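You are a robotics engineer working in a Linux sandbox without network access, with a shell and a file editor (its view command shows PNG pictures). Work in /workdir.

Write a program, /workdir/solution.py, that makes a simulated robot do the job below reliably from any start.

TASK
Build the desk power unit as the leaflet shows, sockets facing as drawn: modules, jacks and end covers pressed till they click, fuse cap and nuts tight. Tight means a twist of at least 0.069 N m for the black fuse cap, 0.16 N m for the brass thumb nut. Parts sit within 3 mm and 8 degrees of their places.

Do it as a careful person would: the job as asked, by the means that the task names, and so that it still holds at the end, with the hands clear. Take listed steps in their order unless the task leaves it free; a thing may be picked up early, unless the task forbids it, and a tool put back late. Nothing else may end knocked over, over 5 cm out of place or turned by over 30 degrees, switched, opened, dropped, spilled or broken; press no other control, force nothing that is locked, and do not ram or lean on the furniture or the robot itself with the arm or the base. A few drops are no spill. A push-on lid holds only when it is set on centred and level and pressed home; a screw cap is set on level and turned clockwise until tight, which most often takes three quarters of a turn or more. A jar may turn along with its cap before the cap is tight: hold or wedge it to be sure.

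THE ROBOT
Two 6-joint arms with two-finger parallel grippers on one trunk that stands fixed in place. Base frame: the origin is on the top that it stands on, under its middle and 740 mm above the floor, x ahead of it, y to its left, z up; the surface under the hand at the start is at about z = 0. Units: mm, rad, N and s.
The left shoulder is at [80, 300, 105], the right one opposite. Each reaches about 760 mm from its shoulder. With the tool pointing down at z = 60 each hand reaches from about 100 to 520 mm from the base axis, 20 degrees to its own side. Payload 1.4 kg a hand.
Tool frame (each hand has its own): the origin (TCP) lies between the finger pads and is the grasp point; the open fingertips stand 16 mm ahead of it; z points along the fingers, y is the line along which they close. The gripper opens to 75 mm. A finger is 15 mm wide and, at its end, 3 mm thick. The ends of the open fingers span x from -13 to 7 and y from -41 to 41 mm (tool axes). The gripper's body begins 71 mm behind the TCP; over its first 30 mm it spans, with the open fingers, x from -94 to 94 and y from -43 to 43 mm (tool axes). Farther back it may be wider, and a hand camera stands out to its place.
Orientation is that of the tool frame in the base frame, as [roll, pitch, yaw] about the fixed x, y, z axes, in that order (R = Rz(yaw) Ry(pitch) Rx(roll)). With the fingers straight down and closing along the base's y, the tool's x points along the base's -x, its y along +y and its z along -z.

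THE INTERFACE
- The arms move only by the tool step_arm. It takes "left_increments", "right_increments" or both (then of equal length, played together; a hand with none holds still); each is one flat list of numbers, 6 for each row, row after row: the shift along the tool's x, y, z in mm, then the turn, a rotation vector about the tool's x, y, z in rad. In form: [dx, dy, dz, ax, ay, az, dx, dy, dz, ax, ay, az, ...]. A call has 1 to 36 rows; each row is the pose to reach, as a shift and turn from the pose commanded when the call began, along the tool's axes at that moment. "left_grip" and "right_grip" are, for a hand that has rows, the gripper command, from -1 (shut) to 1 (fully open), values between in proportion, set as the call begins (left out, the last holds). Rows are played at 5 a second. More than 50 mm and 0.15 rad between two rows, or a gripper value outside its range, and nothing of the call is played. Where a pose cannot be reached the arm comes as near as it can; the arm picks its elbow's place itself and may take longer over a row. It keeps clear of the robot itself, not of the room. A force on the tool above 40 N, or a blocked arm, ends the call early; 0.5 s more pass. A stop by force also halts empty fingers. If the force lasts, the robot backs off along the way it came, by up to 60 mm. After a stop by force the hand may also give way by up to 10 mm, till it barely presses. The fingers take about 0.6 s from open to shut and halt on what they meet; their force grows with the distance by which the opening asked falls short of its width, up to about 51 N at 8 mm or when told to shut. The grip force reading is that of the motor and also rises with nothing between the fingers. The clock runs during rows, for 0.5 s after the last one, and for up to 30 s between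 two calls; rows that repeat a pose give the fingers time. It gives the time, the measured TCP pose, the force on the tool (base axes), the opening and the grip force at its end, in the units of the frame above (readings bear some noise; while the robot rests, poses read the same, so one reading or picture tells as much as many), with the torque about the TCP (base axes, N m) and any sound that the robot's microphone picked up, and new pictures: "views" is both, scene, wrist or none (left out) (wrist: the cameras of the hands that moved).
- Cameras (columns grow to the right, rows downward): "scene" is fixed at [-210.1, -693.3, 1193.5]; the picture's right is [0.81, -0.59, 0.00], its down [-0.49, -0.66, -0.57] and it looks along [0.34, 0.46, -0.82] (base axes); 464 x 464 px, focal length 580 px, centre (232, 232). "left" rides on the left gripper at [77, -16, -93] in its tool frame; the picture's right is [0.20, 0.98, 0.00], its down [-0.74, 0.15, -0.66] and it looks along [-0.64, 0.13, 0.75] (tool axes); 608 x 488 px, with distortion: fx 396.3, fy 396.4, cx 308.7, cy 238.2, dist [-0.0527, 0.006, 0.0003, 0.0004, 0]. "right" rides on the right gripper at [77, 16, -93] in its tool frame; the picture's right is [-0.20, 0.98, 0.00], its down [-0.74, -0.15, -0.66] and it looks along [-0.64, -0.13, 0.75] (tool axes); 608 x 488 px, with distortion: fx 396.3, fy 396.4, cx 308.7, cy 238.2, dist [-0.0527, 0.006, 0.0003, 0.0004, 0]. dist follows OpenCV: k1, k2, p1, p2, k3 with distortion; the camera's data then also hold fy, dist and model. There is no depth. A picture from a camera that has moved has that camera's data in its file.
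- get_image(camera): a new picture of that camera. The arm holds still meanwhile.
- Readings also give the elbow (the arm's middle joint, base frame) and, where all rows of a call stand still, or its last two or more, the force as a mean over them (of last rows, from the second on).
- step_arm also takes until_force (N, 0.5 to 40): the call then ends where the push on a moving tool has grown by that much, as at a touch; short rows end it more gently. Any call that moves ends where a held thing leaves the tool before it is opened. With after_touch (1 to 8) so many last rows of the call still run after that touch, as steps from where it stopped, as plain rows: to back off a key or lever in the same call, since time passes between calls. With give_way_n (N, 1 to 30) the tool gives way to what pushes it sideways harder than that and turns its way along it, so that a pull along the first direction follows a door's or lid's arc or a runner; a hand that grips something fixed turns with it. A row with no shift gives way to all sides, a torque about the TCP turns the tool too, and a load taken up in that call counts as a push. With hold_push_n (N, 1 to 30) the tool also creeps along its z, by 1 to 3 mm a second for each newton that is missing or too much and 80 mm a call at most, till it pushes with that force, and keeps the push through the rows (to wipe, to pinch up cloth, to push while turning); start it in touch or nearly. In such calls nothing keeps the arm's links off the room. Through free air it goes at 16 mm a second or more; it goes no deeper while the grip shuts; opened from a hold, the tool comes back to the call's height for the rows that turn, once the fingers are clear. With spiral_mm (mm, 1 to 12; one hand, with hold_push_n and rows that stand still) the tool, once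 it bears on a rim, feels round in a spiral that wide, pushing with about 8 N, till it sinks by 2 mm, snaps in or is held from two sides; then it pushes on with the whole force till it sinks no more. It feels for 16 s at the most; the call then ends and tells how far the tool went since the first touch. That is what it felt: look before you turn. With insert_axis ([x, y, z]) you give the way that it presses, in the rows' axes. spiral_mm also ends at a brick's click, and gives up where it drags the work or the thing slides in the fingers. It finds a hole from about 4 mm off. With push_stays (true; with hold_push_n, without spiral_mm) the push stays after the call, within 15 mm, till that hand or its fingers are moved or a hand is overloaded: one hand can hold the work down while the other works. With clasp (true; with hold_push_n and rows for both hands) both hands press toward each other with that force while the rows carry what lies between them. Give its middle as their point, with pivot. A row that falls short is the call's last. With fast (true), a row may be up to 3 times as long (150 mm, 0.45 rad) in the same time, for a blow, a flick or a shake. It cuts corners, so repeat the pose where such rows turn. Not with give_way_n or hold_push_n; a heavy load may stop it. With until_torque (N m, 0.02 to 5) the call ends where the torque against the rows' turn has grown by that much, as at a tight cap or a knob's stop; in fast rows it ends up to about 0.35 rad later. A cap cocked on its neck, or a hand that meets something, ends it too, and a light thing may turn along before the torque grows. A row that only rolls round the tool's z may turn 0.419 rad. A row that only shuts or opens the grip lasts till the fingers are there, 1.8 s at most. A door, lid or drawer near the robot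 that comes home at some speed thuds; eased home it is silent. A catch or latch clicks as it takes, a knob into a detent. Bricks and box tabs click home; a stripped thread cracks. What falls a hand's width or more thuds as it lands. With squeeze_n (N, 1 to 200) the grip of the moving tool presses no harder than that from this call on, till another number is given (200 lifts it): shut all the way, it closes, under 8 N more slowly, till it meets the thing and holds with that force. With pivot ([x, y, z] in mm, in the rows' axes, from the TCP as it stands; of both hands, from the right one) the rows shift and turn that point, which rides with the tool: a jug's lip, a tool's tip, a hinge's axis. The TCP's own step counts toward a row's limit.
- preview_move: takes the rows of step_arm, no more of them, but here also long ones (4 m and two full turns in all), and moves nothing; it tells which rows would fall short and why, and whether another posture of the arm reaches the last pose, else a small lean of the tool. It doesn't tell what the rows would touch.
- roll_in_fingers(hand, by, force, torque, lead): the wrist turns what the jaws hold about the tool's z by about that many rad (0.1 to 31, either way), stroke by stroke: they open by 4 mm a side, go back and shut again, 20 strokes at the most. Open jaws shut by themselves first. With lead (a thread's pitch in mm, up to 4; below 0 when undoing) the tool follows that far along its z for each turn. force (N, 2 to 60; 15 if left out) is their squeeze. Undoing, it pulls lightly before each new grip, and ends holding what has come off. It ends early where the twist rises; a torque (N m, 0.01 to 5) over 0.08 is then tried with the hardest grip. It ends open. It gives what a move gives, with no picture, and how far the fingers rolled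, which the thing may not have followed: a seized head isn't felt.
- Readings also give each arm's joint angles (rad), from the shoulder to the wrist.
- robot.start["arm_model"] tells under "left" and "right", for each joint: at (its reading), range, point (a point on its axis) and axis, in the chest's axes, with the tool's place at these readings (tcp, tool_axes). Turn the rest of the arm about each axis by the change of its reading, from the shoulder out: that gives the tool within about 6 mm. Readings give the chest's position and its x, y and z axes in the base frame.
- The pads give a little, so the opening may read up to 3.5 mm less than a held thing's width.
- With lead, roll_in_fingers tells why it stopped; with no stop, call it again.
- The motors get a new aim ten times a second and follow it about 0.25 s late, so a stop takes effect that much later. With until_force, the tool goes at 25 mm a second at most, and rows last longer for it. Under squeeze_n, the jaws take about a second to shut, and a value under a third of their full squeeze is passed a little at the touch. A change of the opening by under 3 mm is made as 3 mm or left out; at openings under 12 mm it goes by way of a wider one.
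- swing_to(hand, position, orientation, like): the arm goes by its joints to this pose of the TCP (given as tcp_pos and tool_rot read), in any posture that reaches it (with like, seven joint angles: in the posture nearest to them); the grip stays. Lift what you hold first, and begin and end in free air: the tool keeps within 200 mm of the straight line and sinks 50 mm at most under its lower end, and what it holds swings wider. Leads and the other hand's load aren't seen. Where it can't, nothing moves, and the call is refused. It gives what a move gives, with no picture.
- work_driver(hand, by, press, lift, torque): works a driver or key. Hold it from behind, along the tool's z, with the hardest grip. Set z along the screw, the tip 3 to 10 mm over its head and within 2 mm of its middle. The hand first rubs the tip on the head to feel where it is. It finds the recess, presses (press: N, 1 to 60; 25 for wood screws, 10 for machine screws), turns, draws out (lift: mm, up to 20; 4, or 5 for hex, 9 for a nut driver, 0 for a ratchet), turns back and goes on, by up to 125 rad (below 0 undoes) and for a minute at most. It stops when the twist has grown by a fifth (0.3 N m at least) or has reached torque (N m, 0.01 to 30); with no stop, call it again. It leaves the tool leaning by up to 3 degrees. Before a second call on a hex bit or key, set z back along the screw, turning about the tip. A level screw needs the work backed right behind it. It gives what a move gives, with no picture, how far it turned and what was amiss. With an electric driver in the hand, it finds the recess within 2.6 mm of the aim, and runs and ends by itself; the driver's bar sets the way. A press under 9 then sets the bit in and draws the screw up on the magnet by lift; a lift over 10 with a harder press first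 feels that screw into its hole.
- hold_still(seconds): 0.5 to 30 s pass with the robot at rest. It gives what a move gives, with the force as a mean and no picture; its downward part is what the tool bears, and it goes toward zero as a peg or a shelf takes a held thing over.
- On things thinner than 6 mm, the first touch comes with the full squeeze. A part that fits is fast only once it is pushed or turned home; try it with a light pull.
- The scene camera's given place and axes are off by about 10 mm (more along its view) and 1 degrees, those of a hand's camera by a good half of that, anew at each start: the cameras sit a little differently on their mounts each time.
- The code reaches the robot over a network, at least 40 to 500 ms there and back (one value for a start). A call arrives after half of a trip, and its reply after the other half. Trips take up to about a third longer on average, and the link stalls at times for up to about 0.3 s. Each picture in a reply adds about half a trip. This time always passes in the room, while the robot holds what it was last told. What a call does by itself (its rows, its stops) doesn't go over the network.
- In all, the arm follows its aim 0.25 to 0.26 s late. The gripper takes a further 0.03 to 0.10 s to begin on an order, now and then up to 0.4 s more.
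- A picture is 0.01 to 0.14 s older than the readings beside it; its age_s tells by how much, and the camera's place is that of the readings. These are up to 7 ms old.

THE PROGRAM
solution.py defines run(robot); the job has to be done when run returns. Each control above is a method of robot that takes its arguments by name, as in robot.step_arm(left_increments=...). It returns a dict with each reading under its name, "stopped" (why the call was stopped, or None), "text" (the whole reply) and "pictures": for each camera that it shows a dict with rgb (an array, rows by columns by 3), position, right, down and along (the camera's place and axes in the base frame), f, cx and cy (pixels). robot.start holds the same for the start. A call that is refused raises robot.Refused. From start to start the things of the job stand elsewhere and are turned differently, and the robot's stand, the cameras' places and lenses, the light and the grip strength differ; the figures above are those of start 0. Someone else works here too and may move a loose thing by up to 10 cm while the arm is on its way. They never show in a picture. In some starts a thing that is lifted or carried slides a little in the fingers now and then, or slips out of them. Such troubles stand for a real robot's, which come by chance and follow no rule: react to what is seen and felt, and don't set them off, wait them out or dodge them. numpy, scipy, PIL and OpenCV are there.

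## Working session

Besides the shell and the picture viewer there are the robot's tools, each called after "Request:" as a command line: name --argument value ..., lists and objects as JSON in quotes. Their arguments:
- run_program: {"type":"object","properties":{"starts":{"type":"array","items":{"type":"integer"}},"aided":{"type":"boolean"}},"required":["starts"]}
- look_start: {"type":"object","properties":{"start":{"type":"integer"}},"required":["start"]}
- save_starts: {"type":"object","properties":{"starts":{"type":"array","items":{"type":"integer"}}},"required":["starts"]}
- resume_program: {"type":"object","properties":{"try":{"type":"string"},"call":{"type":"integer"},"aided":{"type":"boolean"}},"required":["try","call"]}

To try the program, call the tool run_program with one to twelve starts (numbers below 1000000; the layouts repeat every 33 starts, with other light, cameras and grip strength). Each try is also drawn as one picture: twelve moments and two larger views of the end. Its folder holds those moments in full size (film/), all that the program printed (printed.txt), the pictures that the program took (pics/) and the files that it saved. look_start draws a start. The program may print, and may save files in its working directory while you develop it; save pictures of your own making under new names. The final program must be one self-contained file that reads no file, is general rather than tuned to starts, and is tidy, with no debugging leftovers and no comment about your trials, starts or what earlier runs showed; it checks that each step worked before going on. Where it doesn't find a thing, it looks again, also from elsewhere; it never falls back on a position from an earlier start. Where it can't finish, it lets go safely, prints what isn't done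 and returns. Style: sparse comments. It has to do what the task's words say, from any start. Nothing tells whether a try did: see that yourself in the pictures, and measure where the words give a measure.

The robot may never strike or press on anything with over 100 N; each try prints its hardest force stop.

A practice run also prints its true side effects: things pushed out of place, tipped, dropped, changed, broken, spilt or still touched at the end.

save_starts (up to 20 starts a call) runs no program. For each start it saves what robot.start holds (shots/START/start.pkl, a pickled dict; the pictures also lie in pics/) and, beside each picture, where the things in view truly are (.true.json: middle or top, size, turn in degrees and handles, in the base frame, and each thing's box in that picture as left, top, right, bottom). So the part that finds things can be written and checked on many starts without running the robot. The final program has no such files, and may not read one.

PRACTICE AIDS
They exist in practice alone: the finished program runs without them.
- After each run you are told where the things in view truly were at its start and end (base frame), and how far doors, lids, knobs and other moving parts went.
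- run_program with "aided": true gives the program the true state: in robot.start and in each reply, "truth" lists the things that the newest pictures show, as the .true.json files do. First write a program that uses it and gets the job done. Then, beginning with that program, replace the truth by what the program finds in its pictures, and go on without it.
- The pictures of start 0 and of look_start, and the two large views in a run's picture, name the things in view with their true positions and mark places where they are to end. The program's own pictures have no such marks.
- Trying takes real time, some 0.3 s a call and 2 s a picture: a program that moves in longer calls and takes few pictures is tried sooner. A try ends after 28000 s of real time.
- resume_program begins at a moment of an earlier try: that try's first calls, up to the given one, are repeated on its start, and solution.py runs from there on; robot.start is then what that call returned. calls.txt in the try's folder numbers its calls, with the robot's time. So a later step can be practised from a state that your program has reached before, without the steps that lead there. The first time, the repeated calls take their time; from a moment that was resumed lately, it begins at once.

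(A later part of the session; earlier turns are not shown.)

```bash
cd /workdir && cat src/10_geom.py src/20_shapes.py src/25_parts.py src/dev.py
```

```text
"""Builds the desk power unit with two arms and their hand cameras.

The hands survey the top, and every part is found by fitting its edges to the pictures. A part is set down and
taken again until it hangs upright from a hand that reaches its place, and is then guided in by sight.
"""
import itertools
import re

import cv2
import numpy as np
from scipy import ndimage
from scipy.spatial import ConvexHull
from scipy.spatial.distance import cdist
from scipy.spatial.transform import Rotation

DEG = np.pi / 180
UP = np.array([0., 0, 1])
DOWN = np.diag([-1., 1, -1])


class Failed(Exception):
    """A step did not work out."""


# ---------------------------------------------------------------- geometry

def rot(vector):
    return cv2.Rodrigues(np.array(vector, float))[0]


def rotvec(R):
    return Rotation.from_matrix(R).as_rotvec()


def pose(R=None, p=(0, 0, 0)):
    M = np.eye(4)
    if R is not None:
        M[:3, :3] = R
    M[:3, 3] = p
    return M


def shift(x=0., y=0., z=0.):
    return pose(p=(x, y, z))


def turn(x=0., y=0., z=0.):
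    return pose(rot((x, y, z)))


def inv(M):
    return pose(M[:3, :3].T, -M[:3, :3].T @ M[:3, 3])


def apply(M, points):
    return np.asarray(points, float) @ M[:3, :3].T + M[:3, 3]


def from_twist(t):
    return pose(rot(t[3:]), t[:3])


def to_twist(M):
    return np.r_[M[:3, 3], rotvec(M[:3, :3])]


def adjoint(M):
    A = np.zeros((6, 6))
    A[:3, :3] = A[3:, 3:] = M[:3, :3]
    A[:3, 3:] = np.cross(M[:3, 3], M[:3, :3].T).T
    return A


def norm(v):
    return np.linalg.norm(v, axis=-1)


def unit(v):
    return v / np.maximum(norm(v), 1e-9)[..., None]


def between(A, B, share):
    return pose(A[:3, :3] @ rot(rotvec(A[:3, :3].T @ B[:3, :3]) * share), A[:3, 3] + (B[:3, 3] - A[:3, 3]) * share)


def apart(A, B, lever=30.):
    return norm(to_twist(inv(A) @ B) * (1, 1, 1, lever, lever, lever))


def disc(radius):
    return cv2.getStructuringElement(cv2.MORPH_ELLIPSE, (2 * radius + 1, 2 * radius + 1))


def grid(*axes):
    return np.stack(np.meshgrid(*axes, indexing='ij'), -1).astype(float)


# ---------------------------------------------------------------- kinematics

BASES = {'left': np.array([60., 300, 105]), 'right': np.array([60., -300, 105])}
SHOULDER, UPPER_ARM, FOREARM, WRIST, BEND = 20., 264., 252.24, 74., 0.2402
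WRIST_TO_TCP = np.array([44., 0, 166.3])
LIMITS = np.array([[-2.58, -1.536, 0.44, -1.536, -1.536, -2.059], [2.58, 2.059, 3.054, 1.536, 1.536, 2.059]])


def links(side, q):
    """Frames of the six joints, then of the tool."""
    steps = (shift(*BASES[side]) @ turn(z=q[0]), shift(SHOULDER) @ turn(y=q[1]),
             shift(z=UPPER_ARM) @ turn(y=q[2] - BEND), shift(z=FOREARM) @ turn(y=q[3] + BEND - np.pi),
             shift(z=-WRIST) @ turn(x=q[4]), turn(z=q[5]), pose(DOWN, DOWN @ WRIST_TO_TCP))
    return list(itertools.accumulate(steps, np.matmul))


def forward(side, q):
    """Tool poses for one or many sets of joint angles."""
    q = np.asarray(q, float)
    a = q.reshape(-1, 6).T
    fore, pitch = a[1] + a[2] - BEND, a[1] + a[2] + a[3] - np.pi
    r = SHOULDER + UPPER_ARM * np.sin(a[1]) + FOREARM * np.sin(fore) - WRIST * np.sin(pitch)
    z = UPPER_ARM * np.cos(a[1]) + FOREARM * np.cos(fore) - WRIST * np.cos(pitch)
    R = Rotation.from_euler('ZYX', np.c_[a[0], pitch, a[4]]) * Rotation.from_rotvec(np.outer(a[5], UP))
    M = np.tile(np.eye(4), (len(r), 1, 1))
    M[:, :3, :3] = R.as_matrix() @ DOWN
    M[:, :3, 3] = BASES[side] + np.c_[r * np.cos(a[0]), r * np.sin(a[0]), z] + M[:, :3, :3] @ WRIST_TO_TCP
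    return M.reshape(q.shape[:-1] + (4, 4))


def inverse(side, M):
    """Joint angles for one or many tool poses, and how far inside their limits they lie."""
    R = M[..., :3, :3]
    w = M[..., :3, 3] - R @ WRIST_TO_TCP - BASES[side]
    R = R @ DOWN
    yaw = np.arctan2(w[..., 1], w[..., 0])
    c, s = np.cos(yaw)[..., None], np.sin(yaw)[..., None]
    out, across = c * R[..., 0, :] + s * R[..., 1, :], c * R[..., 1, :] - s * R[..., 0, :]
    pitch = np.arctan2(out[..., 2], R[..., 2, 2])
    r = norm(w[..., :2]) - SHOULDER + WRIST * np.sin(pitch)
    z = w[..., 2] + WRIST * np.cos(pitch)
    elbow = np.arccos(np.clip((r * r + z * z - UPPER_ARM ** 2 - FOREARM ** 2) / (2 * UPPER_ARM * FOREARM), -1, 1))
    lift = np.arctan2(r, z) - np.arctan2(FOREARM * np.sin(elbow), UPPER_ARM + FOREARM * np.cos(elbow))
    q = np.stack([yaw, lift, elbow + BEND, pitch + np.pi - lift - elbow - BEND,
                  -np.arcsin(np.clip(across[..., 2], -1, 1)), np.arctan2(across[..., 0], across[..., 1])], -1)
    return q, np.minimum(q - LIMITS[0], LIMITS[1] - q).min(-1)


# ---------------------------------------------------------------- shapes

COLOURS = dict(top=(105, 130, 115), finger=(52, 52, 52), black=(38, 38, 38), hole=(18, 18, 18), slate=(58, 59, 62),
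               white=(195, 195, 188), grey=(105, 107, 110), metal=(135, 136, 138), red=(165, 35, 30),
               yellow=(195, 165, 25), blue=(35, 70, 160), green=(35, 130, 50), orange=(200, 110, 30),
               purple=(110, 50, 145), brass=(140, 110, 20), wood=(165, 120, 70))
PAINTS = list(COLOURS)
PALETTE = np.array(list(COLOURS.values()), float)


def square(hx, hy, z, x=0., y=0.):
    return np.array([[x - hx, y - hy, z], [x + hx, y - hy, z], [x + hx, y + hy, z], [x - hx, y + hy, z]], float)


def circle(r, z, x=0., y=0., n=12):
    a = np.arange(n) * 2 * np.pi / n
    r = r * (1 + (np.pi / n) ** 2 / 3)
    return np.c_[x + r * np.cos(a), y + r * np.sin(a), np.full(n, float(z))]


def box(colour, hx, hy, z0, z1, x=0., y=0., chamfer=0.):
    foot = [square(hx - chamfer, hy - chamfer, z0, x, y)] if chamfer else []
    return colour, foot + [square(hx, hy, z0 + chamfer, x, y), square(hx, hy, z1, x, y)]


def turned(colour, profile, x=0.):
    return colour, [circle(r, z, x) for r, z in profile]


def facing(polygon):
    return unit(np.cross(polygon, np.roll(polygon, -1, 0)).sum(0))


class Shape:
    """Convex solids, each a stack of rings, with flat marks for holes and labels."""

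    def __init__(self, solids, marks=()):
        self.solids = [np.vstack(rings) for _, rings in solids]
        self.marks = [(PAINTS.index(colour), ring, facing(ring)) for colour, ring in marks]
        faces, paints, edges, self.starts = [], [], [], []
        for colour, rings in solids:
            first, n, last = len(faces), len(rings[0]), len(rings) - 1
            self.starts.append(first)
            faces += [rings[0][::-1], rings[-1]]
            for k, i in itertools.product(range(last + 1), range(n)):
                j, side = (i + 1) % n, first + 2 + k * n
                edges.append((rings[k][i], rings[k][j], side - n + i if k else first,
                              side + i if k < last else first + 1, False))
                if k < last:
                    faces.append(np.array([rings[k][i], rings[k][j], rings[k + 1][j], rings[k + 1][i]]))
                    edges.append((rings[k][j], rings[k + 1][j], side + i, side + j, n > 4))
            paints += [PAINTS.index(colour)] * (len(faces) - first)
        self.normals = np.array([facing(f) for f in faces])
        self.offsets = np.array([n @ f.mean(0) for n, f in zip(self.normals, faces)])
        self.paints = np.array(paints)
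        self.owner = np.searchsorted(self.starts, np.arange(len(faces)), 'right') - 1
        for _, ring, normal in self.marks:
            host = int(np.argmax(self.normals @ normal))
            edges += [(a, b, host, host, False) for a, b in zip(ring, np.roll(ring, -1, 0))]
        self.a, self.b, self.face_a, self.face_b, self.smooth = (np.array(column) for column in zip(*edges))
        self.points = np.vstack(self.solids)
        self.low, self.high = self.points.min(0), self.points.max(0)
        self.centre = (self.low + self.high) / 2
        self.radius = norm(self.points - self.centre).max()

    def cast(self, eye, rays):
        """Distance, face normal and paint where each ray first meets the shape."""
        slope = rays @ self.normals.T
        t = (self.offsets - self.normals @ eye) / np.where(np.abs(slope) < 1e-9, 1e-9, slope)
        enter = np.where(slope < 0, t, -1e9)
        near = np.maximum.reduceat(enter, self.starts, 1)
        near[(near > np.minimum.reduceat(np.where(slope < 0, 1e9, t), self.starts, 1)) | (near < 0)] = np.inf
        solid, distance = near.argmin(1), near.min(1)
        face = np.where(self.owner == solid[:, None], enter, -2e9).argmax(1)
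        paint, hit = self.paints[face], eye + rays * np.minimum(distance, 1e6)[:, None]
        for colour, ring, normal in self.marks:
            inward = np.cross(normal, np.roll(ring, -1, 0) - ring)
            inside = (hit @ inward.T > (ring * inward).sum(1)).all(1)
            paint[inside & (np.abs((hit - ring[0]) @ normal) < 0.01)] = colour
        return distance, self.normals[face], paint


# ---------------------------------------------------------------- parts

def spins(n):
    return np.array([turn(z=2 * np.pi * k / n) for k in range(n)])


class Kind:
    """A sort of thing, drawn upright about the middle of its foot: x along the housing, y away from the robot.

    `grip` is the height above which the pads may hold it, `axes` are the lines along which they may close and
    `turns` tells how often it looks the same in one turn about z.
    """

    def __init__(self, name, solids, marks=(), count=1, grip=0., axes=(), turns=2):
        self.name, self.shape, self.count = name, Shape(solids, marks), count
        self.grip, self.axes, self.round = grip, axes, turns == ROUND
        self.twins = spins(turns)
        sides = [(1, 0, 0), (0, 1, 0), (-1, 0, 0), (0, -1, 0)][:max(4 // turns, 1)]
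        self.rests = [shift(*-self.shape.centre * (1, 1, 0))] + [self.rest(down) for down in sides + [(0, 0, 1)] if axes]

    def rest(self, down):
        """The pose, centred over the origin, in which it lies on the face that looks this way."""
        centre, faces = self.shape.centre, ConvexHull(self.shape.points).equations
        normal = faces[np.argmin(faces[:, :3] @ down / (faces @ np.r_[centre, 1])), :3] * (np.abs(down) + UP > 0)
        R = Rotation.align_vectors([-UP], [unit(normal)])[0].as_matrix()
        return pose(R, np.r_[-(R @ centre)[:2], -(self.shape.points @ R[2]).min()])


def module(name, colour, half, solids=(), marks=(), foot=None, axes=(0, 1, 2), **more):
    solids = [box(foot or colour, half - 1.33, 20.3, 0, 22.2, chamfer=1.8), box(colour, half, 22.5, 22.2, TOP), *solids]
    return Kind(name, solids, marks, grip=22., axes=axes, **more)


ROUND, TOP, BOTH = 24, 39.85, (-1, 1)
WALLS = -180 + 22.5 * np.array([0, 1, 2, 4, 6, 8, 10, 11, 15, 16])
FLOOR, RIM, PLATE, STUD_X, STUD_TOP, TONGUE_X, TONGUE_TOP = 6., 27.7, 2.9, 197.5, 53.2, 221.3, 24.1
PORTS = dict(zip(('blue', 'green', 'orange', 'purple'), 21.1 * (np.arange(4) - 1.5)))
PINS = [('hole', circle(3.7, TOP, 0, 11.2))] + [('hole', circle(2.65, TOP, s * 9.55, -7.95)) for s in BOTH]

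SWITCH = module('switch module', 'black', 10.65, [box('red', 5.9, 13, TOP, 43.2)], axes=(0, 1))
HOLDER = module('fuse module', 'yellow', 10.65, [turned('black', [(6.9, TOP), (6.9, 46)])], [('hole', circle(3.6, 46))],
                axes=(0, 1))
WHITE = module('white socket', 'white', 21.9, marks=PINS, foot='grey', count=3, turns=1)
RED = module('red socket', 'red', 21.9, marks=PINS, turns=1)
CHARGER = module('charger module', 'grey', 10.65, marks=[('hole', square(6.5, 2.7, TOP, 0, s * 9.1)) for s in BOTH])
DATA = module('data module', 'black', 44.6, axes=(1, 2), turns=1,
              marks=[mark for colour, x in PORTS.items()
                     for mark in (('hole', square(7.75, 8.8, TOP, x)), (colour, square(7.6, 4.6, TOP, x, 15.6)))])
NUMBER = module('number module', 'blue', 10.65)
JACKS = [Kind(colour + ' jack', [box(colour, 7.3, 8.35, 0, 31.1, chamfer=1.65)], [('hole', square(6.1, 4.5, 31.1))],
              axes=(0, 1, 2)) for colour in PORTS]
FUSE = Kind('fuse', [turned('metal', [(3.1, 0), (3.1, 5.5)]), turned('white', [(2.95, 5.5), (2.95, 26.2)]),
                     turned('metal', [(3.1, 26.2), (3.1, 31.7)])], axes=(1,), turns=ROUND)
CAP = Kind('fuse cap', [turned('black', [(10.2, 0), (10.2, 18.1), (8.8, 19.5)])], axes=(1,), turns=ROUND)
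NUT = Kind('thumb nut', [turned('brass', [(7, 0), (7, 3.8)]), turned('brass', [(12.2, 3.8), (12.2, 13.9)])],
           [('hole', circle(3.25, 13.9))], count=2, grip=4., axes=(1,), turns=ROUND)
COVER = Kind('end cover', [box('black', 8.7, 28.9, 0, 38.9)], [('hole', square(4, 17.7, 0)[::-1])], count=2,
             axes=(0, 1, 2))
FRAME = Kind('fascia frame', [solid for s in BOTH for solid in (box('slate', 16.2, 29, 0, 16.7, s * 196.8),
                                                               box('slate', 180.6, 2.8, 0, 16.7, 0, s * 26.2))],
             [('hole', circle(3.7, 16.7, s * STUD_X)) for s in BOTH], axes=(1,))
BLOCK = Kind('wooden block', [box('wood', 20, 20, 0, 15.4)], turns=4)
HOUSING = Kind('housing', [box('metal', 230.2, 28.9, 0, PLATE), box('metal', 178.5, 21, PLATE, FLOOR)]
               + [box('metal', 1.5, 21, FLOOR, RIM, x) for x in WALLS[1:-1]]
               + [solid for s in BOTH for solid in (
                   box('metal', 213, 3.95, PLATE, RIM, 0, s * 24.95), box('metal', 17.25, 21, PLATE, RIM, s * 195.75),
                   turned('metal', [(2.8, RIM), (2.8, STUD_TOP - 1.5), (1.6, STUD_TOP)], s * STUD_X),
                   ('metal', [square(3.6 - c, 17.3 - c, z, s * TONGUE_X)
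                              for c, z in ((0, PLATE), (0, TONGUE_TOP - 2.3), (1.6, TONGUE_TOP))]))])
MODULES = [SWITCH, HOLDER, WHITE, WHITE, WHITE, RED, CHARGER, DATA, NUMBER]
LOOSE = list(dict.fromkeys(MODULES)) + JACKS + [CAP, NUT, COVER, BLOCK]


def finger(s):
    rings = []
    for z, outer in (-62, 22), (-46, 19.8), (-13, 6.5), (13.6, 2.05):
        front, back, inner = np.array([6.5, -4.3, -1.05]) + np.array([1.1, -67.8, 3.9]) * (16 - z) / 78
        rings.append(square((front - back) / 2, (outer - inner) / 2, z, (front + back) / 2, s * (outer + inner) / 2))
    rings[3][[0, 3], 2] -= 1.65
    return Kind('finger', [('finger', rings[:3]), ('finger', rings[2:])])


FINGERS = {s: finger(s) for s in BOTH}
PALM = Shape([box('finger', 52, 70, -100, -60, x=-42)])
HAND = Shape([box('finger', 100, 62, -200, 16)])
LINKS = [Shape([box('finger', 52, 55, -105, 45, x=5)]), Shape([box('finger', 42, 52, -40, UPPER_ARM + 40)]),
         Shape([box('finger', 60, 45, -40, FOREARM + 35, x=-20)]), Shape([box('finger', 70, 45, -WRIST - 35, 35)])]
STAND = Kind('stand', [turned('finger', [(47, 0), (47, 90)]), box('finger', 30, 30, 90, 200),
                       box('finger', 120, 55, 150, 700, x=-120)]
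             + [box('finger', *size, x, y) for x, y, _ in BASES.values() for size in ((37, 101, 0, 4), (38, 42, 4, 150))])




# ================= development harness
import pickle, time, os, sys, traceback, glob, resource
cv2.setNumThreads(1)
np.set_printoptions(precision=2, suppress=True, linewidth=200)
_G = globals()
def _named():
    d = {}
    for n, v in list(_G.items()):
        if isinstance(v, type) and v.__module__ == Kind.__module__: d['c' + n] = v
    ks = LOOSE + [HOUSING, FRAME, STAND, FUSE]
    for k in ks: d['k' + k.name] = k; d['s' + k.name] = k.shape
    for s in BOTH: d[f'kf{s}'] = FINGERS[s]; d[f'sf{s}'] = FINGERS[s].shape
    for i, s in enumerate([PALM, HAND] + LINKS): d[f'sx{i}'] = s
    return d
def save_state(obj, path):
    ids = {id(v): n for n, v in _named().items()}
    class P(pickle.Pickler):
        def persistent_id(self, o): return 'robot' if isinstance(o, (Tap, Replay)) else ids.get(id(o))
    import gzip
    with gzip.open(path, 'wb', 1) as f: P(f).dump(obj)
def load_state(path, robot=None):
    d = _named(); d['robot'] = robot
    class U(pickle.Unpickler):
        def persistent_load(self, n): return d[n]
    import gzip
    return U(gzip.open(path, 'rb')).load()
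def pack(r):
    r = dict(r); r['pictures'] = {k: dict(p, rgb=cv2.imencode('.png', np.uint8(p['rgb']))[1]) for k, p in r.get('pictures', {}).items()}
    return r
def unpack(r):
    r = dict(r); r['pictures'] = {k: dict(p, rgb=cv2.imdecode(p['rgb'], 1)) for k, p in r['pictures'].items()}
    return r
def read_log(folder):
    L = []
    with open(folder + '/log.pkl', 'rb') as f:
        try:
            while True: L.append(pickle.load(f))
        except EOFError: return L
USUAL = ('time_s', 'left_', 'right_', 'left joints', 'right joints', 'chest ', 'picture', 'stops so far', 'truth')
class Tap:
    def __init__(s, robot, n=0):
        s.robot, s.start, s.n, s.Refused = robot, robot.start, n, robot.Refused
        s.f = open('log.pkl', 'wb'); pickle.dump((n, 'start', {}, pack(s.start)), s.f)
    def __getattr__(s, name):
        def call(**kw):
            try: r = getattr(s.robot, name)(**kw)
            except s.Refused as e:
                print('REFUSED', name, e); raise
            s.n += 1; pickle.dump((s.n, name, kw, pack(r)), s.f); s.f.flush()
            odd = [l for l in r['text'].split('\n') if not l.startswith(USUAL) and l.strip()]
            if odd: print(f'   [{s.n}]', ' | '.join(odd)[:400])
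            return r
        return call
class Replay:
    class Refused(Exception): pass
    class End(BaseException): pass
    def __init__(s, folder, n=None, last=1e9):
        s.L = {e[0]: e for e in read_log(folder)}; s.n = min(s.L) if n is None else n; s.start = unpack(s.L[s.n][3]); s.last = last
    def __getattr__(s, name):
        def call(**kw):
            s.n += 1
            if s.n not in s.L or s.n > s.last: raise s.End()
            return unpack(s.L[s.n][3])
        return call
def draw(view, traces, k=1, text=''):
    im = (255 * np.clip(view.rgb[..., ::-1] / 230, 0, 1) ** .7).astype(np.uint8)
    im = cv2.resize(im, None, fx=k, fy=k, interpolation=cv2.INTER_CUBIC)
    for t in traces:
        px = view.project(apply(t.body.pose, t.points)); tr = t.match(.9)[1] if hasattr(t, 'found') else np.ones(len(px))
        for p, w in zip(px, tr): cv2.circle(im, tuple(int(v) for v in ((p + .5) * k - .5) * 16), 14, (0, 255, 0) if w > .5 else (0, 0, 255), -1, cv2.LINE_AA, 4)
    im = im[::-1, ::-1].copy(); cv2.putText(im, text, (4, 16), 0, .5, (0, 255, 255), 1)
    return im
def tw(M): return to_twist(M) * [1, 1, 1, 57.3, 57.3, 57.3]
def checkpoint(b, tag=''):
    if isinstance(b.rig.robot, Tap):
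        save_state(b, f'ck_{b.rig.robot.n}.pkl')
    print(f'== checkpoint {b.rig.robot.n} {tag} t={b.rig.reply["time_s"]} cpu={time.process_time():.0f} mem={resource.getrusage(0).ru_maxrss // 1024}')
def resume(robot):
    """the state saved at the moment that robot.start shows"""
    best = None
    for f in sorted(glob.glob(open('/workdir/tmp/resume.txt').read().strip())):
        b = load_state(f); r = b.rig.reply
        d = sum(np.abs(np.array(r[k]) - robot.start[k]).sum() for k in ('left_tcp_pos', 'right_tcp_pos', 'time_s'))
        if best is None or d < best[0]: best = d, f, b
    d, f, b = best
    print('resume', f, round(d, 1))
    b.rig.robot = Tap(robot, int(f.split('_')[-1][:-4])); b.rig.reply = robot.start
    for a in b.rig.arms:
        if not hasattr(a, 'command'): a.command = a.read
    return b
def _wrap(cls, name, after):
    f = getattr(cls, name)
    def g(self, *a, **k):
        pre = after(self, *a, **k); next(pre)
        r = f(self, *a, **k)
        try: pre.send(r)
        except StopIteration: pass
        return r
    setattr(cls, name, g)
def _n(arm): return arm.rig.robot.n
def snap(view, bodies, tag):
    if not isinstance(view.arm.rig.robot, Tap) and not os.environ.get('SNAP'): return
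    hand = view.hand; view.hand = [h for h in hand if not any(h[0] is b.shape for b in bodies)]
    T = [t for t in (Trace(view, b, bodies) for b in in_sight(view, bodies, 400)) if len(t.edge) > 3]
    for t in T: t.search(3)
    view.hand = hand
    cv2.imwrite(os.environ.get('SNAP', '') + f'v{_n(view.arm):03d}.jpg', draw(view, T, text=f'{_n(view.arm)} {tag}'), [1, 88])
def _look(self, arm):
    yield_ = yield
    print(f'  {_n(arm)} look {arm.side[0]} slack', arm.slack * [1, 1, 1, 57, 57, 57])
    snap(yield_, self.world.bodies + [arm.held] * bool(arm.held), 'look')
def _load(self, arm, view):
    h = arm.hold; yield
    c = shift(*arm.held.shape.centre); d = tw(arm.hold @ inv(h)); d[:3] = (arm.hold @ c - h @ c)[:3, 3]
    print(f'  {_n(arm)} load gap {arm.gap - self.width:.1f} sup {arm.held.score:.2f} moved', d)
    snap(view, self.world.bodies + [arm.held], 'load')
def _glide(self, arm, *tools, **k):
    yield
    r = self.rig.reply
    print(f'  {_n(arm)} glide', arm.tool[:3, 3].round(1), 'miss', (arm.tool - tools[-1])[:3, 3].round(1), tw(arm.tool @ inv(tools[-1]))[3:].round(1), 'F', r[arm.side + '_wrist_force'])
def _wait(self, arm, *a, **k):
    t = arm.tool; yield
    r = self.rig.reply
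    print(f'  {_n(arm)} wait', a, k, 'moved', (arm.tool - t)[:3, 3].round(1), 'gap', arm.gap, r[arm.side + '_gripper_force'], 'F', r[arm.side + '_wrist_force'])
def _inspect(self, body, view):
    p = body.pose; r = yield
    print(f'  {_n(view.arm)} inspect {body.kind.name}', r, tw(inv(p) @ body.pose), self.world.loose[-1].kind.name, round(self.world.loose[-1].score, 2))
def _first(self, shunned):
    r = yield; t = self.body.pose @ r[1]
    print(f' take {self.body.kind.name} at', self.body.centre.round(), f'up {self.body.pose[2, 2]:.1f} {r[0].side} tilt {np.arcsin(t[2, 0]) / DEG:.0f} w {r[2]:.0f} cost {self.cost:.1f} via', [self.places[p][:2, 3].round().tolist() for p in self.chain])
def _put(self, arm, place):
    print(' put', place[:3, 3].round(), f'up {place[2, 2]:.1f} tilt {np.arcsin((place @ inv(arm.hold))[2, 0]) / DEG:.0f}'); yield
def _height(self, arm, body, step):
    r = yield
    print(f'  {_n(arm)} HEIGHT {body.kind.name}', np.round(r, 1), 'sup', round(body.score, 2), (inv(self.seat(step)) @ body.pose)[:3, 3].round(1), 'slack', arm.slack * [1, 1, 1, 57, 57, 57])
    v = self.picture(arm); snap(v, self.world.bodies, 'height')
if not os.environ.get('QUIET'):
    for c, n, f in ((Handler, 'look', _look), (Handler, 'see_load', _load), (Handler, 'glide', _glide), (Mover, 'wait', _wait), (Handler, 'inspect', _inspect),
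                    (Route, 'first_grasp', _first), (Handler, 'put', _put), (Builder, 'height', _height)): _wrap(c, n, f)
class Log:
    def __enter__(s): s.out = sys.stdout; sys.stdout = open('trace.txt', 'w', buffering=1)
    def __exit__(s, *e):
        if e[0]: traceback.print_exc(file=sys.stdout); print(repr(e[1]), file=s.out)
        sys.stdout = s.out; return True
```

```bash
cd /workdir && cat src/30_vision.py src/x5.py src/x6.py tmp/lib.py tmp/sub.py
```

```text
# ---------------------------------------------------------------- fitting edges

OPPONENT = np.array([[1 / 3, 1 / 3, 1 / 3], [0.7, -0.7, 0], [0.4, 0.4, -0.8]], np.float32)


class Unknown:
    """Numbers that a fit finds, each expected near zero with unit spread."""

    def __init__(self, size):
        self.value = np.zeros(size)


class Node:
    """A pose that a fit may change: its home, moved by a matrix times each of its unknowns."""

    def __init__(self, at):
        self.place(at)

    def place(self, at):
        self.home, self.pose, self.terms = at, at, []

    def free(self, play, unknown=None):
        self.terms.append((unknown or Unknown(play.shape[1]), play))
        self.update()

    def update(self):
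        if self.terms:
            self.pose = self.home @ from_twist(sum(play @ unknown.value for unknown, play in self.terms))


class Body(Node):
    def __init__(self, kind, at):
        super().__init__(at)
        self.kind, self.shape = kind, kind.shape
        self.merit = self.score = 0.

    @property
    def centre(self):
        return apply(self.pose, self.shape.centre)

    def loosen(self, spread, axes=None):
        """Frees the body about its centre, along the base's axes or the given ones."""
        self.place(self.pose)
        spread = np.array(spread, float)
        self.free((adjoint(inv(self.pose) @ pose(axes, self.centre)) * spread)[:, spread > 0])


class View(Node):
    """One undistorted picture and the pose of its camera."""

    def __init__(self, picture, at):
        super().__init__(at)
        self.focal = np.array([picture['f'], picture.get('fy', picture['f'])])
        self.middle = np.array([picture['cx'], picture['cy']])
        K = np.array([[self.focal[0], 0, self.middle[0]], [0, self.focal[1], self.middle[1]], [0, 0, 1]])
        self.size = np.array(picture['rgb'].shape[1::-1])
        maps = cv2.initUndistortRectifyMap(K, np.array(picture.get('dist', np.zeros(5)), float), None, K,
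                                           tuple(map(int, self.size)), cv2.CV_32FC1)
        image = cv2.remap(np.uint8(picture['rgb']), *maps, cv2.INTER_CUBIC, borderMode=cv2.BORDER_REPLICATE)
        self.rgb = cv2.GaussianBlur(image, (0, 0), 0.6)
        self.hand = []
        self.labels = self.arm = self.read = None

    @property
    def eye(self):
        return self.pose[:3, 3]

    def project(self, points):
        local = apply(inv(self.pose), points)
        return local[..., :2] / np.maximum(local[..., 2:], 1) * self.focal + self.middle

    def rays(self, pixels):
        flat = (np.asarray(pixels, float) - self.middle) / self.focal
        return unit(np.concatenate([flat, np.ones(flat.shape[:-1] + (1,))], -1)) @ self.pose[:3, :3].T

    def on_level(self, pixels, z):
        rays, eye = self.rays(pixels), self.eye
        return eye + rays * (z - eye[2]) / np.minimum(rays[..., 2:], -1e-3)

    def shows(self, pixels, border=3):
        return ((pixels > border) & (pixels < self.size - 1 - border)).all(-1)

    def sample(self, pixels):
        grid = np.float32(pixels).reshape(len(pixels), -1, 2)
        values = cv2.remap(self.rgb, grid, None, cv2.INTER_LINEAR, borderMode=cv2.BORDER_REPLICATE)
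        return np.float32(values).reshape(pixels.shape[:-1] + (3,))

    def label_at(self, pixels, labels=None):
        column, row = np.moveaxis(np.clip(np.rint(pixels), 0, self.size - 1).astype(int), -1, 0)
        return (self.labels if labels is None else labels)[row, column]

    def cover(self, things, margin):
        """The pixels behind these pairs of shape and pose."""
        mask = np.zeros(self.rgb.shape[:2], np.uint8)
        for shape, at in things:
            for solid in shape.solids:
                local = apply(inv(self.pose) @ at, solid)
                front, back = local[local[:, 2] > 5], local[local[:, 2] <= 5][:, None]
                if len(front):
                    cut = front + (back - front) * (front[:, 2:] - 5) / (front[:, 2:] - back[..., 2:])
                    local = np.vstack([front, cut.reshape(-1, 3)])
                    outline = cv2.convexHull(np.int32(local[:, :2] / local[:, 2:] * self.focal + self.middle + 0.5))
                    cv2.fillConvexPoly(mask, outline, 1)
        return cv2.dilate(mask, disc(margin)) > 0

    def cast(self, pixels, bodies):
        """What each pixel should show: distance, normal, paint and the index of the body (-1: the top)."""
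        rays, eye = self.rays(pixels), self.eye
        distance = (eye[2] + 4) / np.maximum(-rays[:, 2], 1e-3)
        normal, paint, owner = np.tile(UP, (len(rays), 1)), np.zeros(len(rays), int), np.full(len(rays), -1)
        things = [(b.shape, b.pose) for b in bodies] + [(shape, self.pose @ at) for shape, at in self.hand]
        for index, (shape, at) in enumerate(things):
            towards = apply(at, shape.centre) - eye
            close = np.flatnonzero(towards @ towards - (rays @ towards) ** 2 < shape.radius ** 2)
            if len(close):
                d, n, p = shape.cast(apply(inv(at), eye), rays[close] @ at[:3, :3])
                first = d < distance[close]
                close = close[first]
                distance[close], normal[close], paint[close] = d[first], n[first] @ at[:3, :3].T, p[first]
                owner[close] = index
        return distance, normal, paint, owner


class Trace:
    """Points on the edges of a body that a view should show, and the edges found across them."""

    def __init__(self, view, body, scene, spacing=5., most=500):
        self.view, self.body = view, body
        shape, eye = body.shape, view.eye
        front = shape.normals @ apply(inv(body.pose), eye) > shape.offsets
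        one, other = front[shape.face_a], front[shape.face_b]
        edge = np.flatnonzero(np.where(shape.smooth, one != other, one | other))
        a, b = apply(body.pose, shape.a[edge]), apply(body.pose, shape.b[edge])
        nearest = a + (b - a) * np.clip(((eye - a) * (b - a)).sum(1) / norm(b - a) ** 2, 0, 1)[:, None]
        count = np.ceil(norm(b - a) / norm(nearest - eye) * view.focal[0] / spacing - 0.3).astype(int)
        self.edge = np.repeat(edge, count)
        self.share = (np.arange(count.sum()) - np.repeat(np.cumsum(count) - count, count) + 0.5) / np.repeat(count, count)
        along = shape.b[self.edge] - shape.a[self.edge]
        self.points = shape.a[self.edge] + along * self.share[:, None]
        self.pixels = view.project(apply(body.pose, self.points))
        step = view.project(apply(body.pose, self.points + along / np.repeat(count, count)[:, None])) - self.pixels
        self.across = unit(step)[:, ::-1] * (1, -1)
        self.weight = np.minimum(norm(step) / 5, 1) / np.sqrt(1 + np.repeat(count, count) / 12)
        self.contrast = np.zeros((len(self.edge), 3))
        shown = np.flatnonzero(view.shows(self.pixels) & (self.weight > 0.08))
        self.keep(shown[::len(shown) // (2 * most) + 1])
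        if len(self.edge):
            self.drop_hidden([body] + [b for b in scene if b is not body])

    def keep(self, chosen):
        for name in ('edge', 'share', 'points', 'pixels', 'across', 'weight', 'contrast'):
            setattr(self, name, getattr(self, name)[chosen])

    def drop_hidden(self, scene):
        n = len(self.edge)
        sides = np.vstack([self.pixels + k * self.across for k in (0.5, -0.5, 0, 2.5, -2.5)])
        distance, normal, paint, owner = (v.reshape(5, n, *v.shape[1:]) for v in self.view.cast(sides, scene))
        depth = norm(apply(self.body.pose, self.points) - self.view.eye)
        own = (owner[:2] == 0).any(0) & (distance[2] > depth - 0.3)
        crease = 1 - (normal[0] * normal[1]).sum(1)
        step = np.abs(distance[0] - distance[1]) > 1.5 + depth / 150
        colours = PALETTE[paint[:2]]
        self.contrast = (colours[0] - colours[1]) @ OPPONENT.T / colours.mean((0, 2))[:, None]
        self.contrast[:, 0] -= np.clip(self.contrast[:, 0], -0.45, 0.45)
        self.contrast[norm(self.contrast) < 0.3] = 0
        plain = paint[0] == paint[1]
        self.weight = self.weight * np.where(plain, np.where((crease > 0.5) | step, 0.6, 0.25), 1)
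        self.keep(own & (~plain | (crease > 0.1) | step) & (owner < len(scene)).all(0))

    def response(self, pixels, reach):
        """Strength of the edge at each whole step across, up to `reach` pixels to both sides."""
        steps = np.arange(-reach - 1, reach + 2)[:, None, None] * self.across[:, None, None, :]
        taps = np.array([-1.6, 0, 1.6])[:, None] * (self.across[:, ::-1] * (1, -1))[:, None, None, :]
        profile = self.view.sample(pixels[:, None, None, :] + steps + taps).mean(2) @ OPPONENT.T
        slope = profile[:, 2:] - profile[:, :-2]
        signed = np.maximum((slope * unit(self.contrast)[:, None]).sum(2), 0)
        strength = np.where(self.contrast.any(1)[:, None], signed, norm(slope))
        return strength, ndimage.uniform_filter1d(profile[:, 1:-1, 0], 5, axis=1) + 40

    def search(self, reach):
        strength, level = self.response(self.pixels, reach + 1)
        before, here, after = strength[:, :-2], strength[:, 1:-1], strength[:, 2:]
        peaks = np.where((here >= before) & (here > after), here / level[:, 1:-1], 0)
        best = np.argsort(-peaks, 1)[:, :4]
        offset = np.arange(-reach, reach + 1) + (after - before) / np.maximum(4 * here - 2 * before - 2 * after, 1e-6)
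        peaks = np.take_along_axis(peaks, best, 1)
        self.belief = peaks ** 2 / (peaks ** 2 + 0.05 ** 2) * (0.6 + 0.4 * np.minimum(peaks / 0.25, 1))
        self.found = (self.pixels * self.across).sum(1)[:, None] + np.take_along_axis(offset, best, 1)

    def match(self, blur):
        """Each point's distance from its edge, and the trust in it."""
        pixels = self.view.project(apply(self.body.pose, self.points))
        miss = (pixels * self.across).sum(1)[:, None] - self.found
        odds = self.belief * np.exp(-0.5 * np.minimum((miss / blur) ** 2, 50))
        total = odds.sum(1) + 1e-12
        return (odds * miss).sum(1) / total, total / (total + 0.15)

    def equations(self, blur):
        """Normal equations for a small move of the body in the camera's frame."""
        miss, trust = self.match(blur)
        local = apply(inv(self.view.pose) @ self.body.pose, self.points)
        flat = self.across * self.view.focal / local[:, 2:]
        push = np.c_[flat, -(flat * local[:, :2]).sum(1) / local[:, 2]]
        J = np.c_[push, np.cross(local, push)]
        weighted = J.T * (trust * self.weight / blur ** 2)
        return weighted @ J, weighted @ miss

    def support(self):
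        """The share of the edges that were found where they belong."""
        return float(self.match(0.9)[1] @ self.weight / (0.87 * self.weight.sum()))


def refine(traces, blurs):
    """Moves the views and bodies of the traces till the edges agree."""
    nodes = list(dict.fromkeys(n for t in traces for n in (t.view, t.body)))
    unknowns = list(dict.fromkeys(u for n in nodes for u, _ in n.terms))
    if not unknowns:
        return
    ends = np.cumsum([len(u.value) for u in unknowns])
    slots = {u: np.arange(end - len(u.value), end) for u, end in zip(unknowns, ends)}
    for blur in blurs:
        H, g = np.eye(ends[-1]), np.concatenate([u.value for u in unknowns])
        for t in traces:
            if t.view.terms or t.body.terms:
                h, b = t.equations(blur)
                carry = adjoint(inv(t.view.pose) @ t.body.pose)
                J = np.hstack([-play for _, play in t.view.terms] + [carry @ play for _, play in t.body.terms])
                slot = np.concatenate([slots[u] for u, _ in t.view.terms + t.body.terms])
                np.add.at(H, np.ix_(slot, slot), J.T @ h @ J)
                np.add.at(g, slot, J.T @ b)
        step = -np.linalg.solve(H, g)
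        for u in unknowns:
            u.value = u.value + step[slots[u]]
        for n in nodes:
            n.update()


def fit(pairs, scene, reaches=(8, 3)):
    """Fits pairs of a view and a body, seeking edges ever nearer. Returns the last traces."""
    traces = []
    for reach in reaches:
        traces = [t for t in (Trace(view, body, scene) for view, body in pairs) if len(t.edge) > 5]
        for t in traces:
            t.search(reach)
        if traces:
            refine(traces, np.geomspace(reach / 2, max(reach / 7, 0.7), 6))
    return traces




def report(b, arm, tag):
    r = b.rig.reply
    print(' ', _n(arm), tag, arm.tool[:3, 3].round(1), 'lag', tw(inv(arm.command) @ arm.read).round(1), 'F', r[arm.side + '_wrist_force'], 'M', r[arm.side + '_moment'], 'gap', arm.gap, r[arm.side + '_gripper_force'])

def arc(b, arm, centre, grasp, width, body):
    tools = np.array([centre @ turn(z=-a) @ grasp for a in np.arange(0, 720, 4) * DEG])
    good = strain(arm, tools, width, b.world, [body]) < 3
    q = arm.solve(tools)[0]
    good[1:] &= np.abs(np.diff(q[:, 5])) < 0.3
    runs = ndimage.label(good)[0]
    return tools[runs == np.argmax(np.bincount(runs, minlength=2)[1:]) + 1]

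def probe(b, step, depths):
    kind = step.kind
    arm, goal = b.fetch(kind, shift(z=step.entry / 2) @ b.seat(step) @ kind.twins[::1 + kind.round], step.lean)
    goal = shift(z=-step.entry / 2) @ goal
    if step.finish == 'screw':
        A = arc(b, arm, shift(z=step.entry) @ goal, inv(arm.hold), b.width, arm.held); print('arc', 4 * len(A))
        goal = shift(z=-step.entry) @ A[0] @ arm.hold
    tool = lambda h: shift(z=h) @ goal @ inv(arm.hold)
    b.travel(arm, arm.raised(tool(step.entry), 14), views='wrist'); b.look(arm)
    for _ in range(2):
        b.glide(arm, tool(step.entry + 3), stride=6, views='wrist'); b.look(arm)
        print('   part', tw(inv(goal) @ arm.tool @ arm.hold).round(1))
    checkpoint(b, kind.name + ' above')
    for d in depths:
        b.play(arm, [arm.aim(tool(step.entry - d))] * 2, views='wrist'); report(b, arm, f'd{d}'); b.look(arm)
        print('   part', tw(inv(goal) @ arm.tool @ arm.hold).round(1))
        if arm.reading('wrist_force')[2] > 6: break
    return arm, goal

def strokes(b, arm, goal, step, n, squeeze):
    body = arm.held; grasp = inv(arm.hold); h = (arm.tool @ arm.hold - goal)[2, 3]
    for k in range(n):
        A = arc(b, arm, shift(z=h) @ goal, grasp, b.width, body)
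        if k:
            b.play(arm, paced([arm.command] + [arm.aim(shift(z=12) @ T) for T in A[::-1]]) + [arm.aim(A[0])] * 2); report(b, arm, 'back')
            b.wait(arm, 5, 0, squeeze_n=squeeze[min(k, len(squeeze) - 1)])
        for part in np.array_split(A, 3):
            rows = paced([arm.command] + [arm.aim(shift(z=-1.5) @ T) for T in part])
            b.play(arm, rows + rows[-1:] * 2); report(b, arm, 'turn')
        if arm.held: b.world.built.append(b.let_go(arm))
        else: b.wait(arm, 2, b.width + 12)
        report(b, arm, 'open')
        b.rise(arm, 12, views='wrist')
        h = b.height(arm, body, step)
        checkpoint(b, f'stroke {k}')

def run(robot):
    with Log():
        b = resume(robot)
        if any(x.kind in JACKS for x in b.world.built):
            step = STEPS[13]
            arm, goal = probe(b, step, (0, 2, 4, 7, 12, 16))
            b.world.built.append(b.let_go(arm)); b.rise(arm, 30, views='wrist'); b.height(arm, b.world.built[-1], step)
            checkpoint(b, 'fuse')
            step = STEPS[14]
            arm, goal = probe(b, step, (0, 2, 4, 6, 8, 10))
            strokes(b, arm, goal, step, 5, [10])
        else:
            step = STEPS[15]
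            arm, goal = probe(b, step, (0, 2, 4, 7, 12, 18, 23, 26))
            b.world.built.append(b.let_go(arm)); b.rise(arm, 30, views='wrist'); b.height(arm, b.world.built[-1], step)
            checkpoint(b, 'frame')
            step = STEPS[18]
            arm, goal = probe(b, step, (0, 2, 4, 7, 12, 15, 18))
            b.world.built.append(b.let_go(arm)); b.rise(arm, 30, views='wrist'); b.height(arm, b.world.built[-1], step)
            b.press(arm, b.world.built[-1], step)
            checkpoint(b, 'cover')
            step = STEPS[16]
            arm, goal = probe(b, step, (0, 2, 4, 6, 8, 10))
            strokes(b, arm, goal, step, 7, [12])


def report(b, arm, tag):
    r = b.rig.reply
    print(' ', _n(arm), tag, arm.tool[:3, 3].round(1), 'lag', tw(inv(arm.command) @ arm.read).round(1), 'F', r[arm.side + '_wrist_force'], 'M', r[arm.side + '_moment'], 'gap', arm.gap, r[arm.side + '_gripper_force'])

def arc(b, arm, centre, grasp, width, body):
    tools = np.array([centre @ turn(z=-a) @ grasp for a in np.arange(0, 720, 4) * DEG])
    good = strain(arm, tools, width, b.world, [body]) < 3
    q = arm.solve(tools)[0]
    good[1:] &= np.abs(np.diff(q[:, 5])) < 0.3
    runs = ndimage.label(good)[0]
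    return tools[runs == np.argmax(np.bincount(runs, minlength=2)[1:]) + 1]

def probe(b, step, depths):
    kind = step.kind
    arm, goal = b.fetch(kind, shift(z=step.entry / 2) @ b.seat(step) @ kind.twins[::1 + kind.round], step.lean)
    goal = shift(z=-step.entry / 2) @ goal
    if step.finish == 'screw':
        A = arc(b, arm, shift(z=step.entry) @ goal, inv(arm.hold), b.width, arm.held); print('arc', 4 * len(A))
        goal = shift(z=-step.entry) @ A[0] @ arm.hold
    tool = lambda h: shift(z=h) @ goal @ inv(arm.hold)
    b.travel(arm, arm.raised(tool(step.entry), 14), views='wrist'); b.look(arm)
    for _ in range(2):
        b.glide(arm, tool(step.entry + 3), stride=6, views='wrist'); b.look(arm)
        print('   part', tw(inv(goal) @ arm.tool @ arm.hold).round(1))
    checkpoint(b, kind.name + ' above')
    for d in depths:
        b.play(arm, [arm.aim(tool(step.entry - d))] * 2, views='wrist'); report(b, arm, f'd{d}'); b.look(arm)
        print('   part', tw(inv(goal) @ arm.tool @ arm.hold).round(1))
        if arm.reading('wrist_force')[2] > 6: break
    return arm, goal

def strokes(b, arm, goal, step, n, squeeze):
    body = arm.held; grasp = inv(arm.hold); h = (arm.tool @ arm.hold - goal)[2, 3]
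    for k in range(n):
        A = arc(b, arm, shift(z=h) @ goal, grasp, b.width, body)
        if k:
            b.play(arm, paced([arm.command] + [arm.aim(shift(z=12) @ T) for T in A[::-1]]) + [arm.aim(A[0])] * 2); report(b, arm, 'back')
            b.wait(arm, 5, 0, squeeze_n=squeeze[min(k, len(squeeze) - 1)])
        for part in np.array_split(A, 3):
            rows = paced([arm.command] + [arm.aim(shift(z=-1.5) @ T) for T in part])
            b.play(arm, rows + rows[-1:] * 2); report(b, arm, 'turn')
        if arm.held: b.world.built.append(b.let_go(arm))
        else: b.wait(arm, 2, b.width + 12)
        report(b, arm, 'open')
        b.rise(arm, 12, views='wrist')
        h = b.height(arm, body, step)
        checkpoint(b, f'stroke {k}')

def run(robot):
    with Log():
        b = resume(robot)
        body = b.world.built[-1]; step = STEPS[14 if body.kind is CAP else 16]; arm = b.rig.arms[0]
        goal = b.seat(step); grasp = pose(DOWN, (0, 0, body.shape.high[2] - 8.5 + TIP)); b.width = 2 * body.shape.high[1]
        h = 0 if body.kind is CAP else 2
        plan = [(18, .1, 20), (18, .2, 20), (18, .3, 20), (25, .2, 20), (25, .3, 20), (25, .45, 20), (35, .45, 20), (35, .6, 20), (51, .6, 20), (51, .9, 20)]
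        if body.kind is NUT: plan = [(18, .1, 99)] * 4 + plan
        for squeeze, torque, n in plan:
            A = arc(b, arm, shift(z=h) @ goal, grasp, b.width, body)
            i = np.argmin([apart(T, arm.tool, 200) for T in A])
            b.play(arm, paced([arm.command] + [arm.aim(shift(z=2) @ T) for T in A[i::-1]]) + [arm.aim(A[0])] * 2)
            b.wait(arm, 4, 0, squeeze_n=squeeze); report(b, arm, 'shut')
            t = arm.tool
            b.rig.step({arm: paced([arm.command] + [arm.aim(shift(z=-.7) @ T) for T in A[:n]])}, until_torque=torque)
            report(b, arm, f'sq {squeeze} tq {torque} turned {tw(inv(t) @ arm.tool)[5]:.0f}')
            b.play(arm, [arm.read] * 2, b.width + 12)
            h = max(h - .7, 0)
import os
os.environ['OMP_NUM_THREADS']=os.environ['OPENBLAS_NUM_THREADS']='1'
import pickle,glob,json,time,sys
for f in sorted(glob.glob('/workdir/src/[0-9]*.py'))+['/workdir/src/dev.py']: exec(compile(open(f).read(),f,'exec'))
def pose_of(r,h): return pose(Rotation.from_euler('xyz',r[h+'_tool_rot']).as_matrix(),r[h+'_tcp_pos'])
def sheet(ims,c,f='/workdir/tmp/m.png',k=1):
    ims=list(ims)
    while len(ims)%c: ims.append(ims[0]*0)
    g=np.vstack([np.hstack(ims[i:i+c]) for i in range(0,len(ims),c)])
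    cv2.imwrite(f,cv2.resize(g,None,fx=k,fy=k,interpolation=cv2.INTER_AREA))
LC=np.uint8([(0,0,0),(110,140,110),(80,100,80),(50,50,50),(140,140,140),(255,255,255),(0,0,255),(0,128,255),(0,255,255),(0,255,0),(255,0,0),(255,0,200)])
def plan_view(w,text=''):
    im=np.zeros(CELLS+(3,),np.uint8);im[w.inside>0]=(70,90,70);im[(w.votes>.3)]+=np.uint8((40,50,40));im[(w.votes<-.3)&(w.inside<0)]=(0,0,70)
    for b in [w.stand]+w.bodies:
        for s,p in zip(b.shape.solids,b.shape.paints[b.shape.starts]): fill(im,cells(apply(b.pose,s)),tuple(PALETTE[p][::-1]*1.25))
    im=im[::-1,::-1][50:-50,40:-40].copy();cv2.putText(im,text,(4,26),0,1,(0,255,255),2)
    return im
def at_call(run,ck,n):
    """state of a checkpoint with the reply of call n"""
    b=load_state(f'/workdir/runs/{run}/ck_{ck}.pkl'); b.rig.robot=Replay('/workdir/runs/'+run,n); b.rig.reply=b.rig.robot.start
    for a in b.rig.arms: a.slack=np.zeros(6); a.command=a.read
    return b
def sub(f,a,b,n=1):
    import glob
    f=glob.glob(f'/workdir/src/{f}*.py')[0]
    s=open(f).read(); assert s.count(a)>=1,(f,a); open(f,'w').write(s.replace(a,b) if n==0 else s.replace(a,b,n))
def cut(f,a,b,new):
    import glob
    f=glob.glob(f'/workdir/src/{f}*.py')[0]
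    s=open(f).read(); i=s.index(a); j=s.index(b,i+1) if b else len(s); open(f,'w').write(s[:i]+new+s[j:])
```

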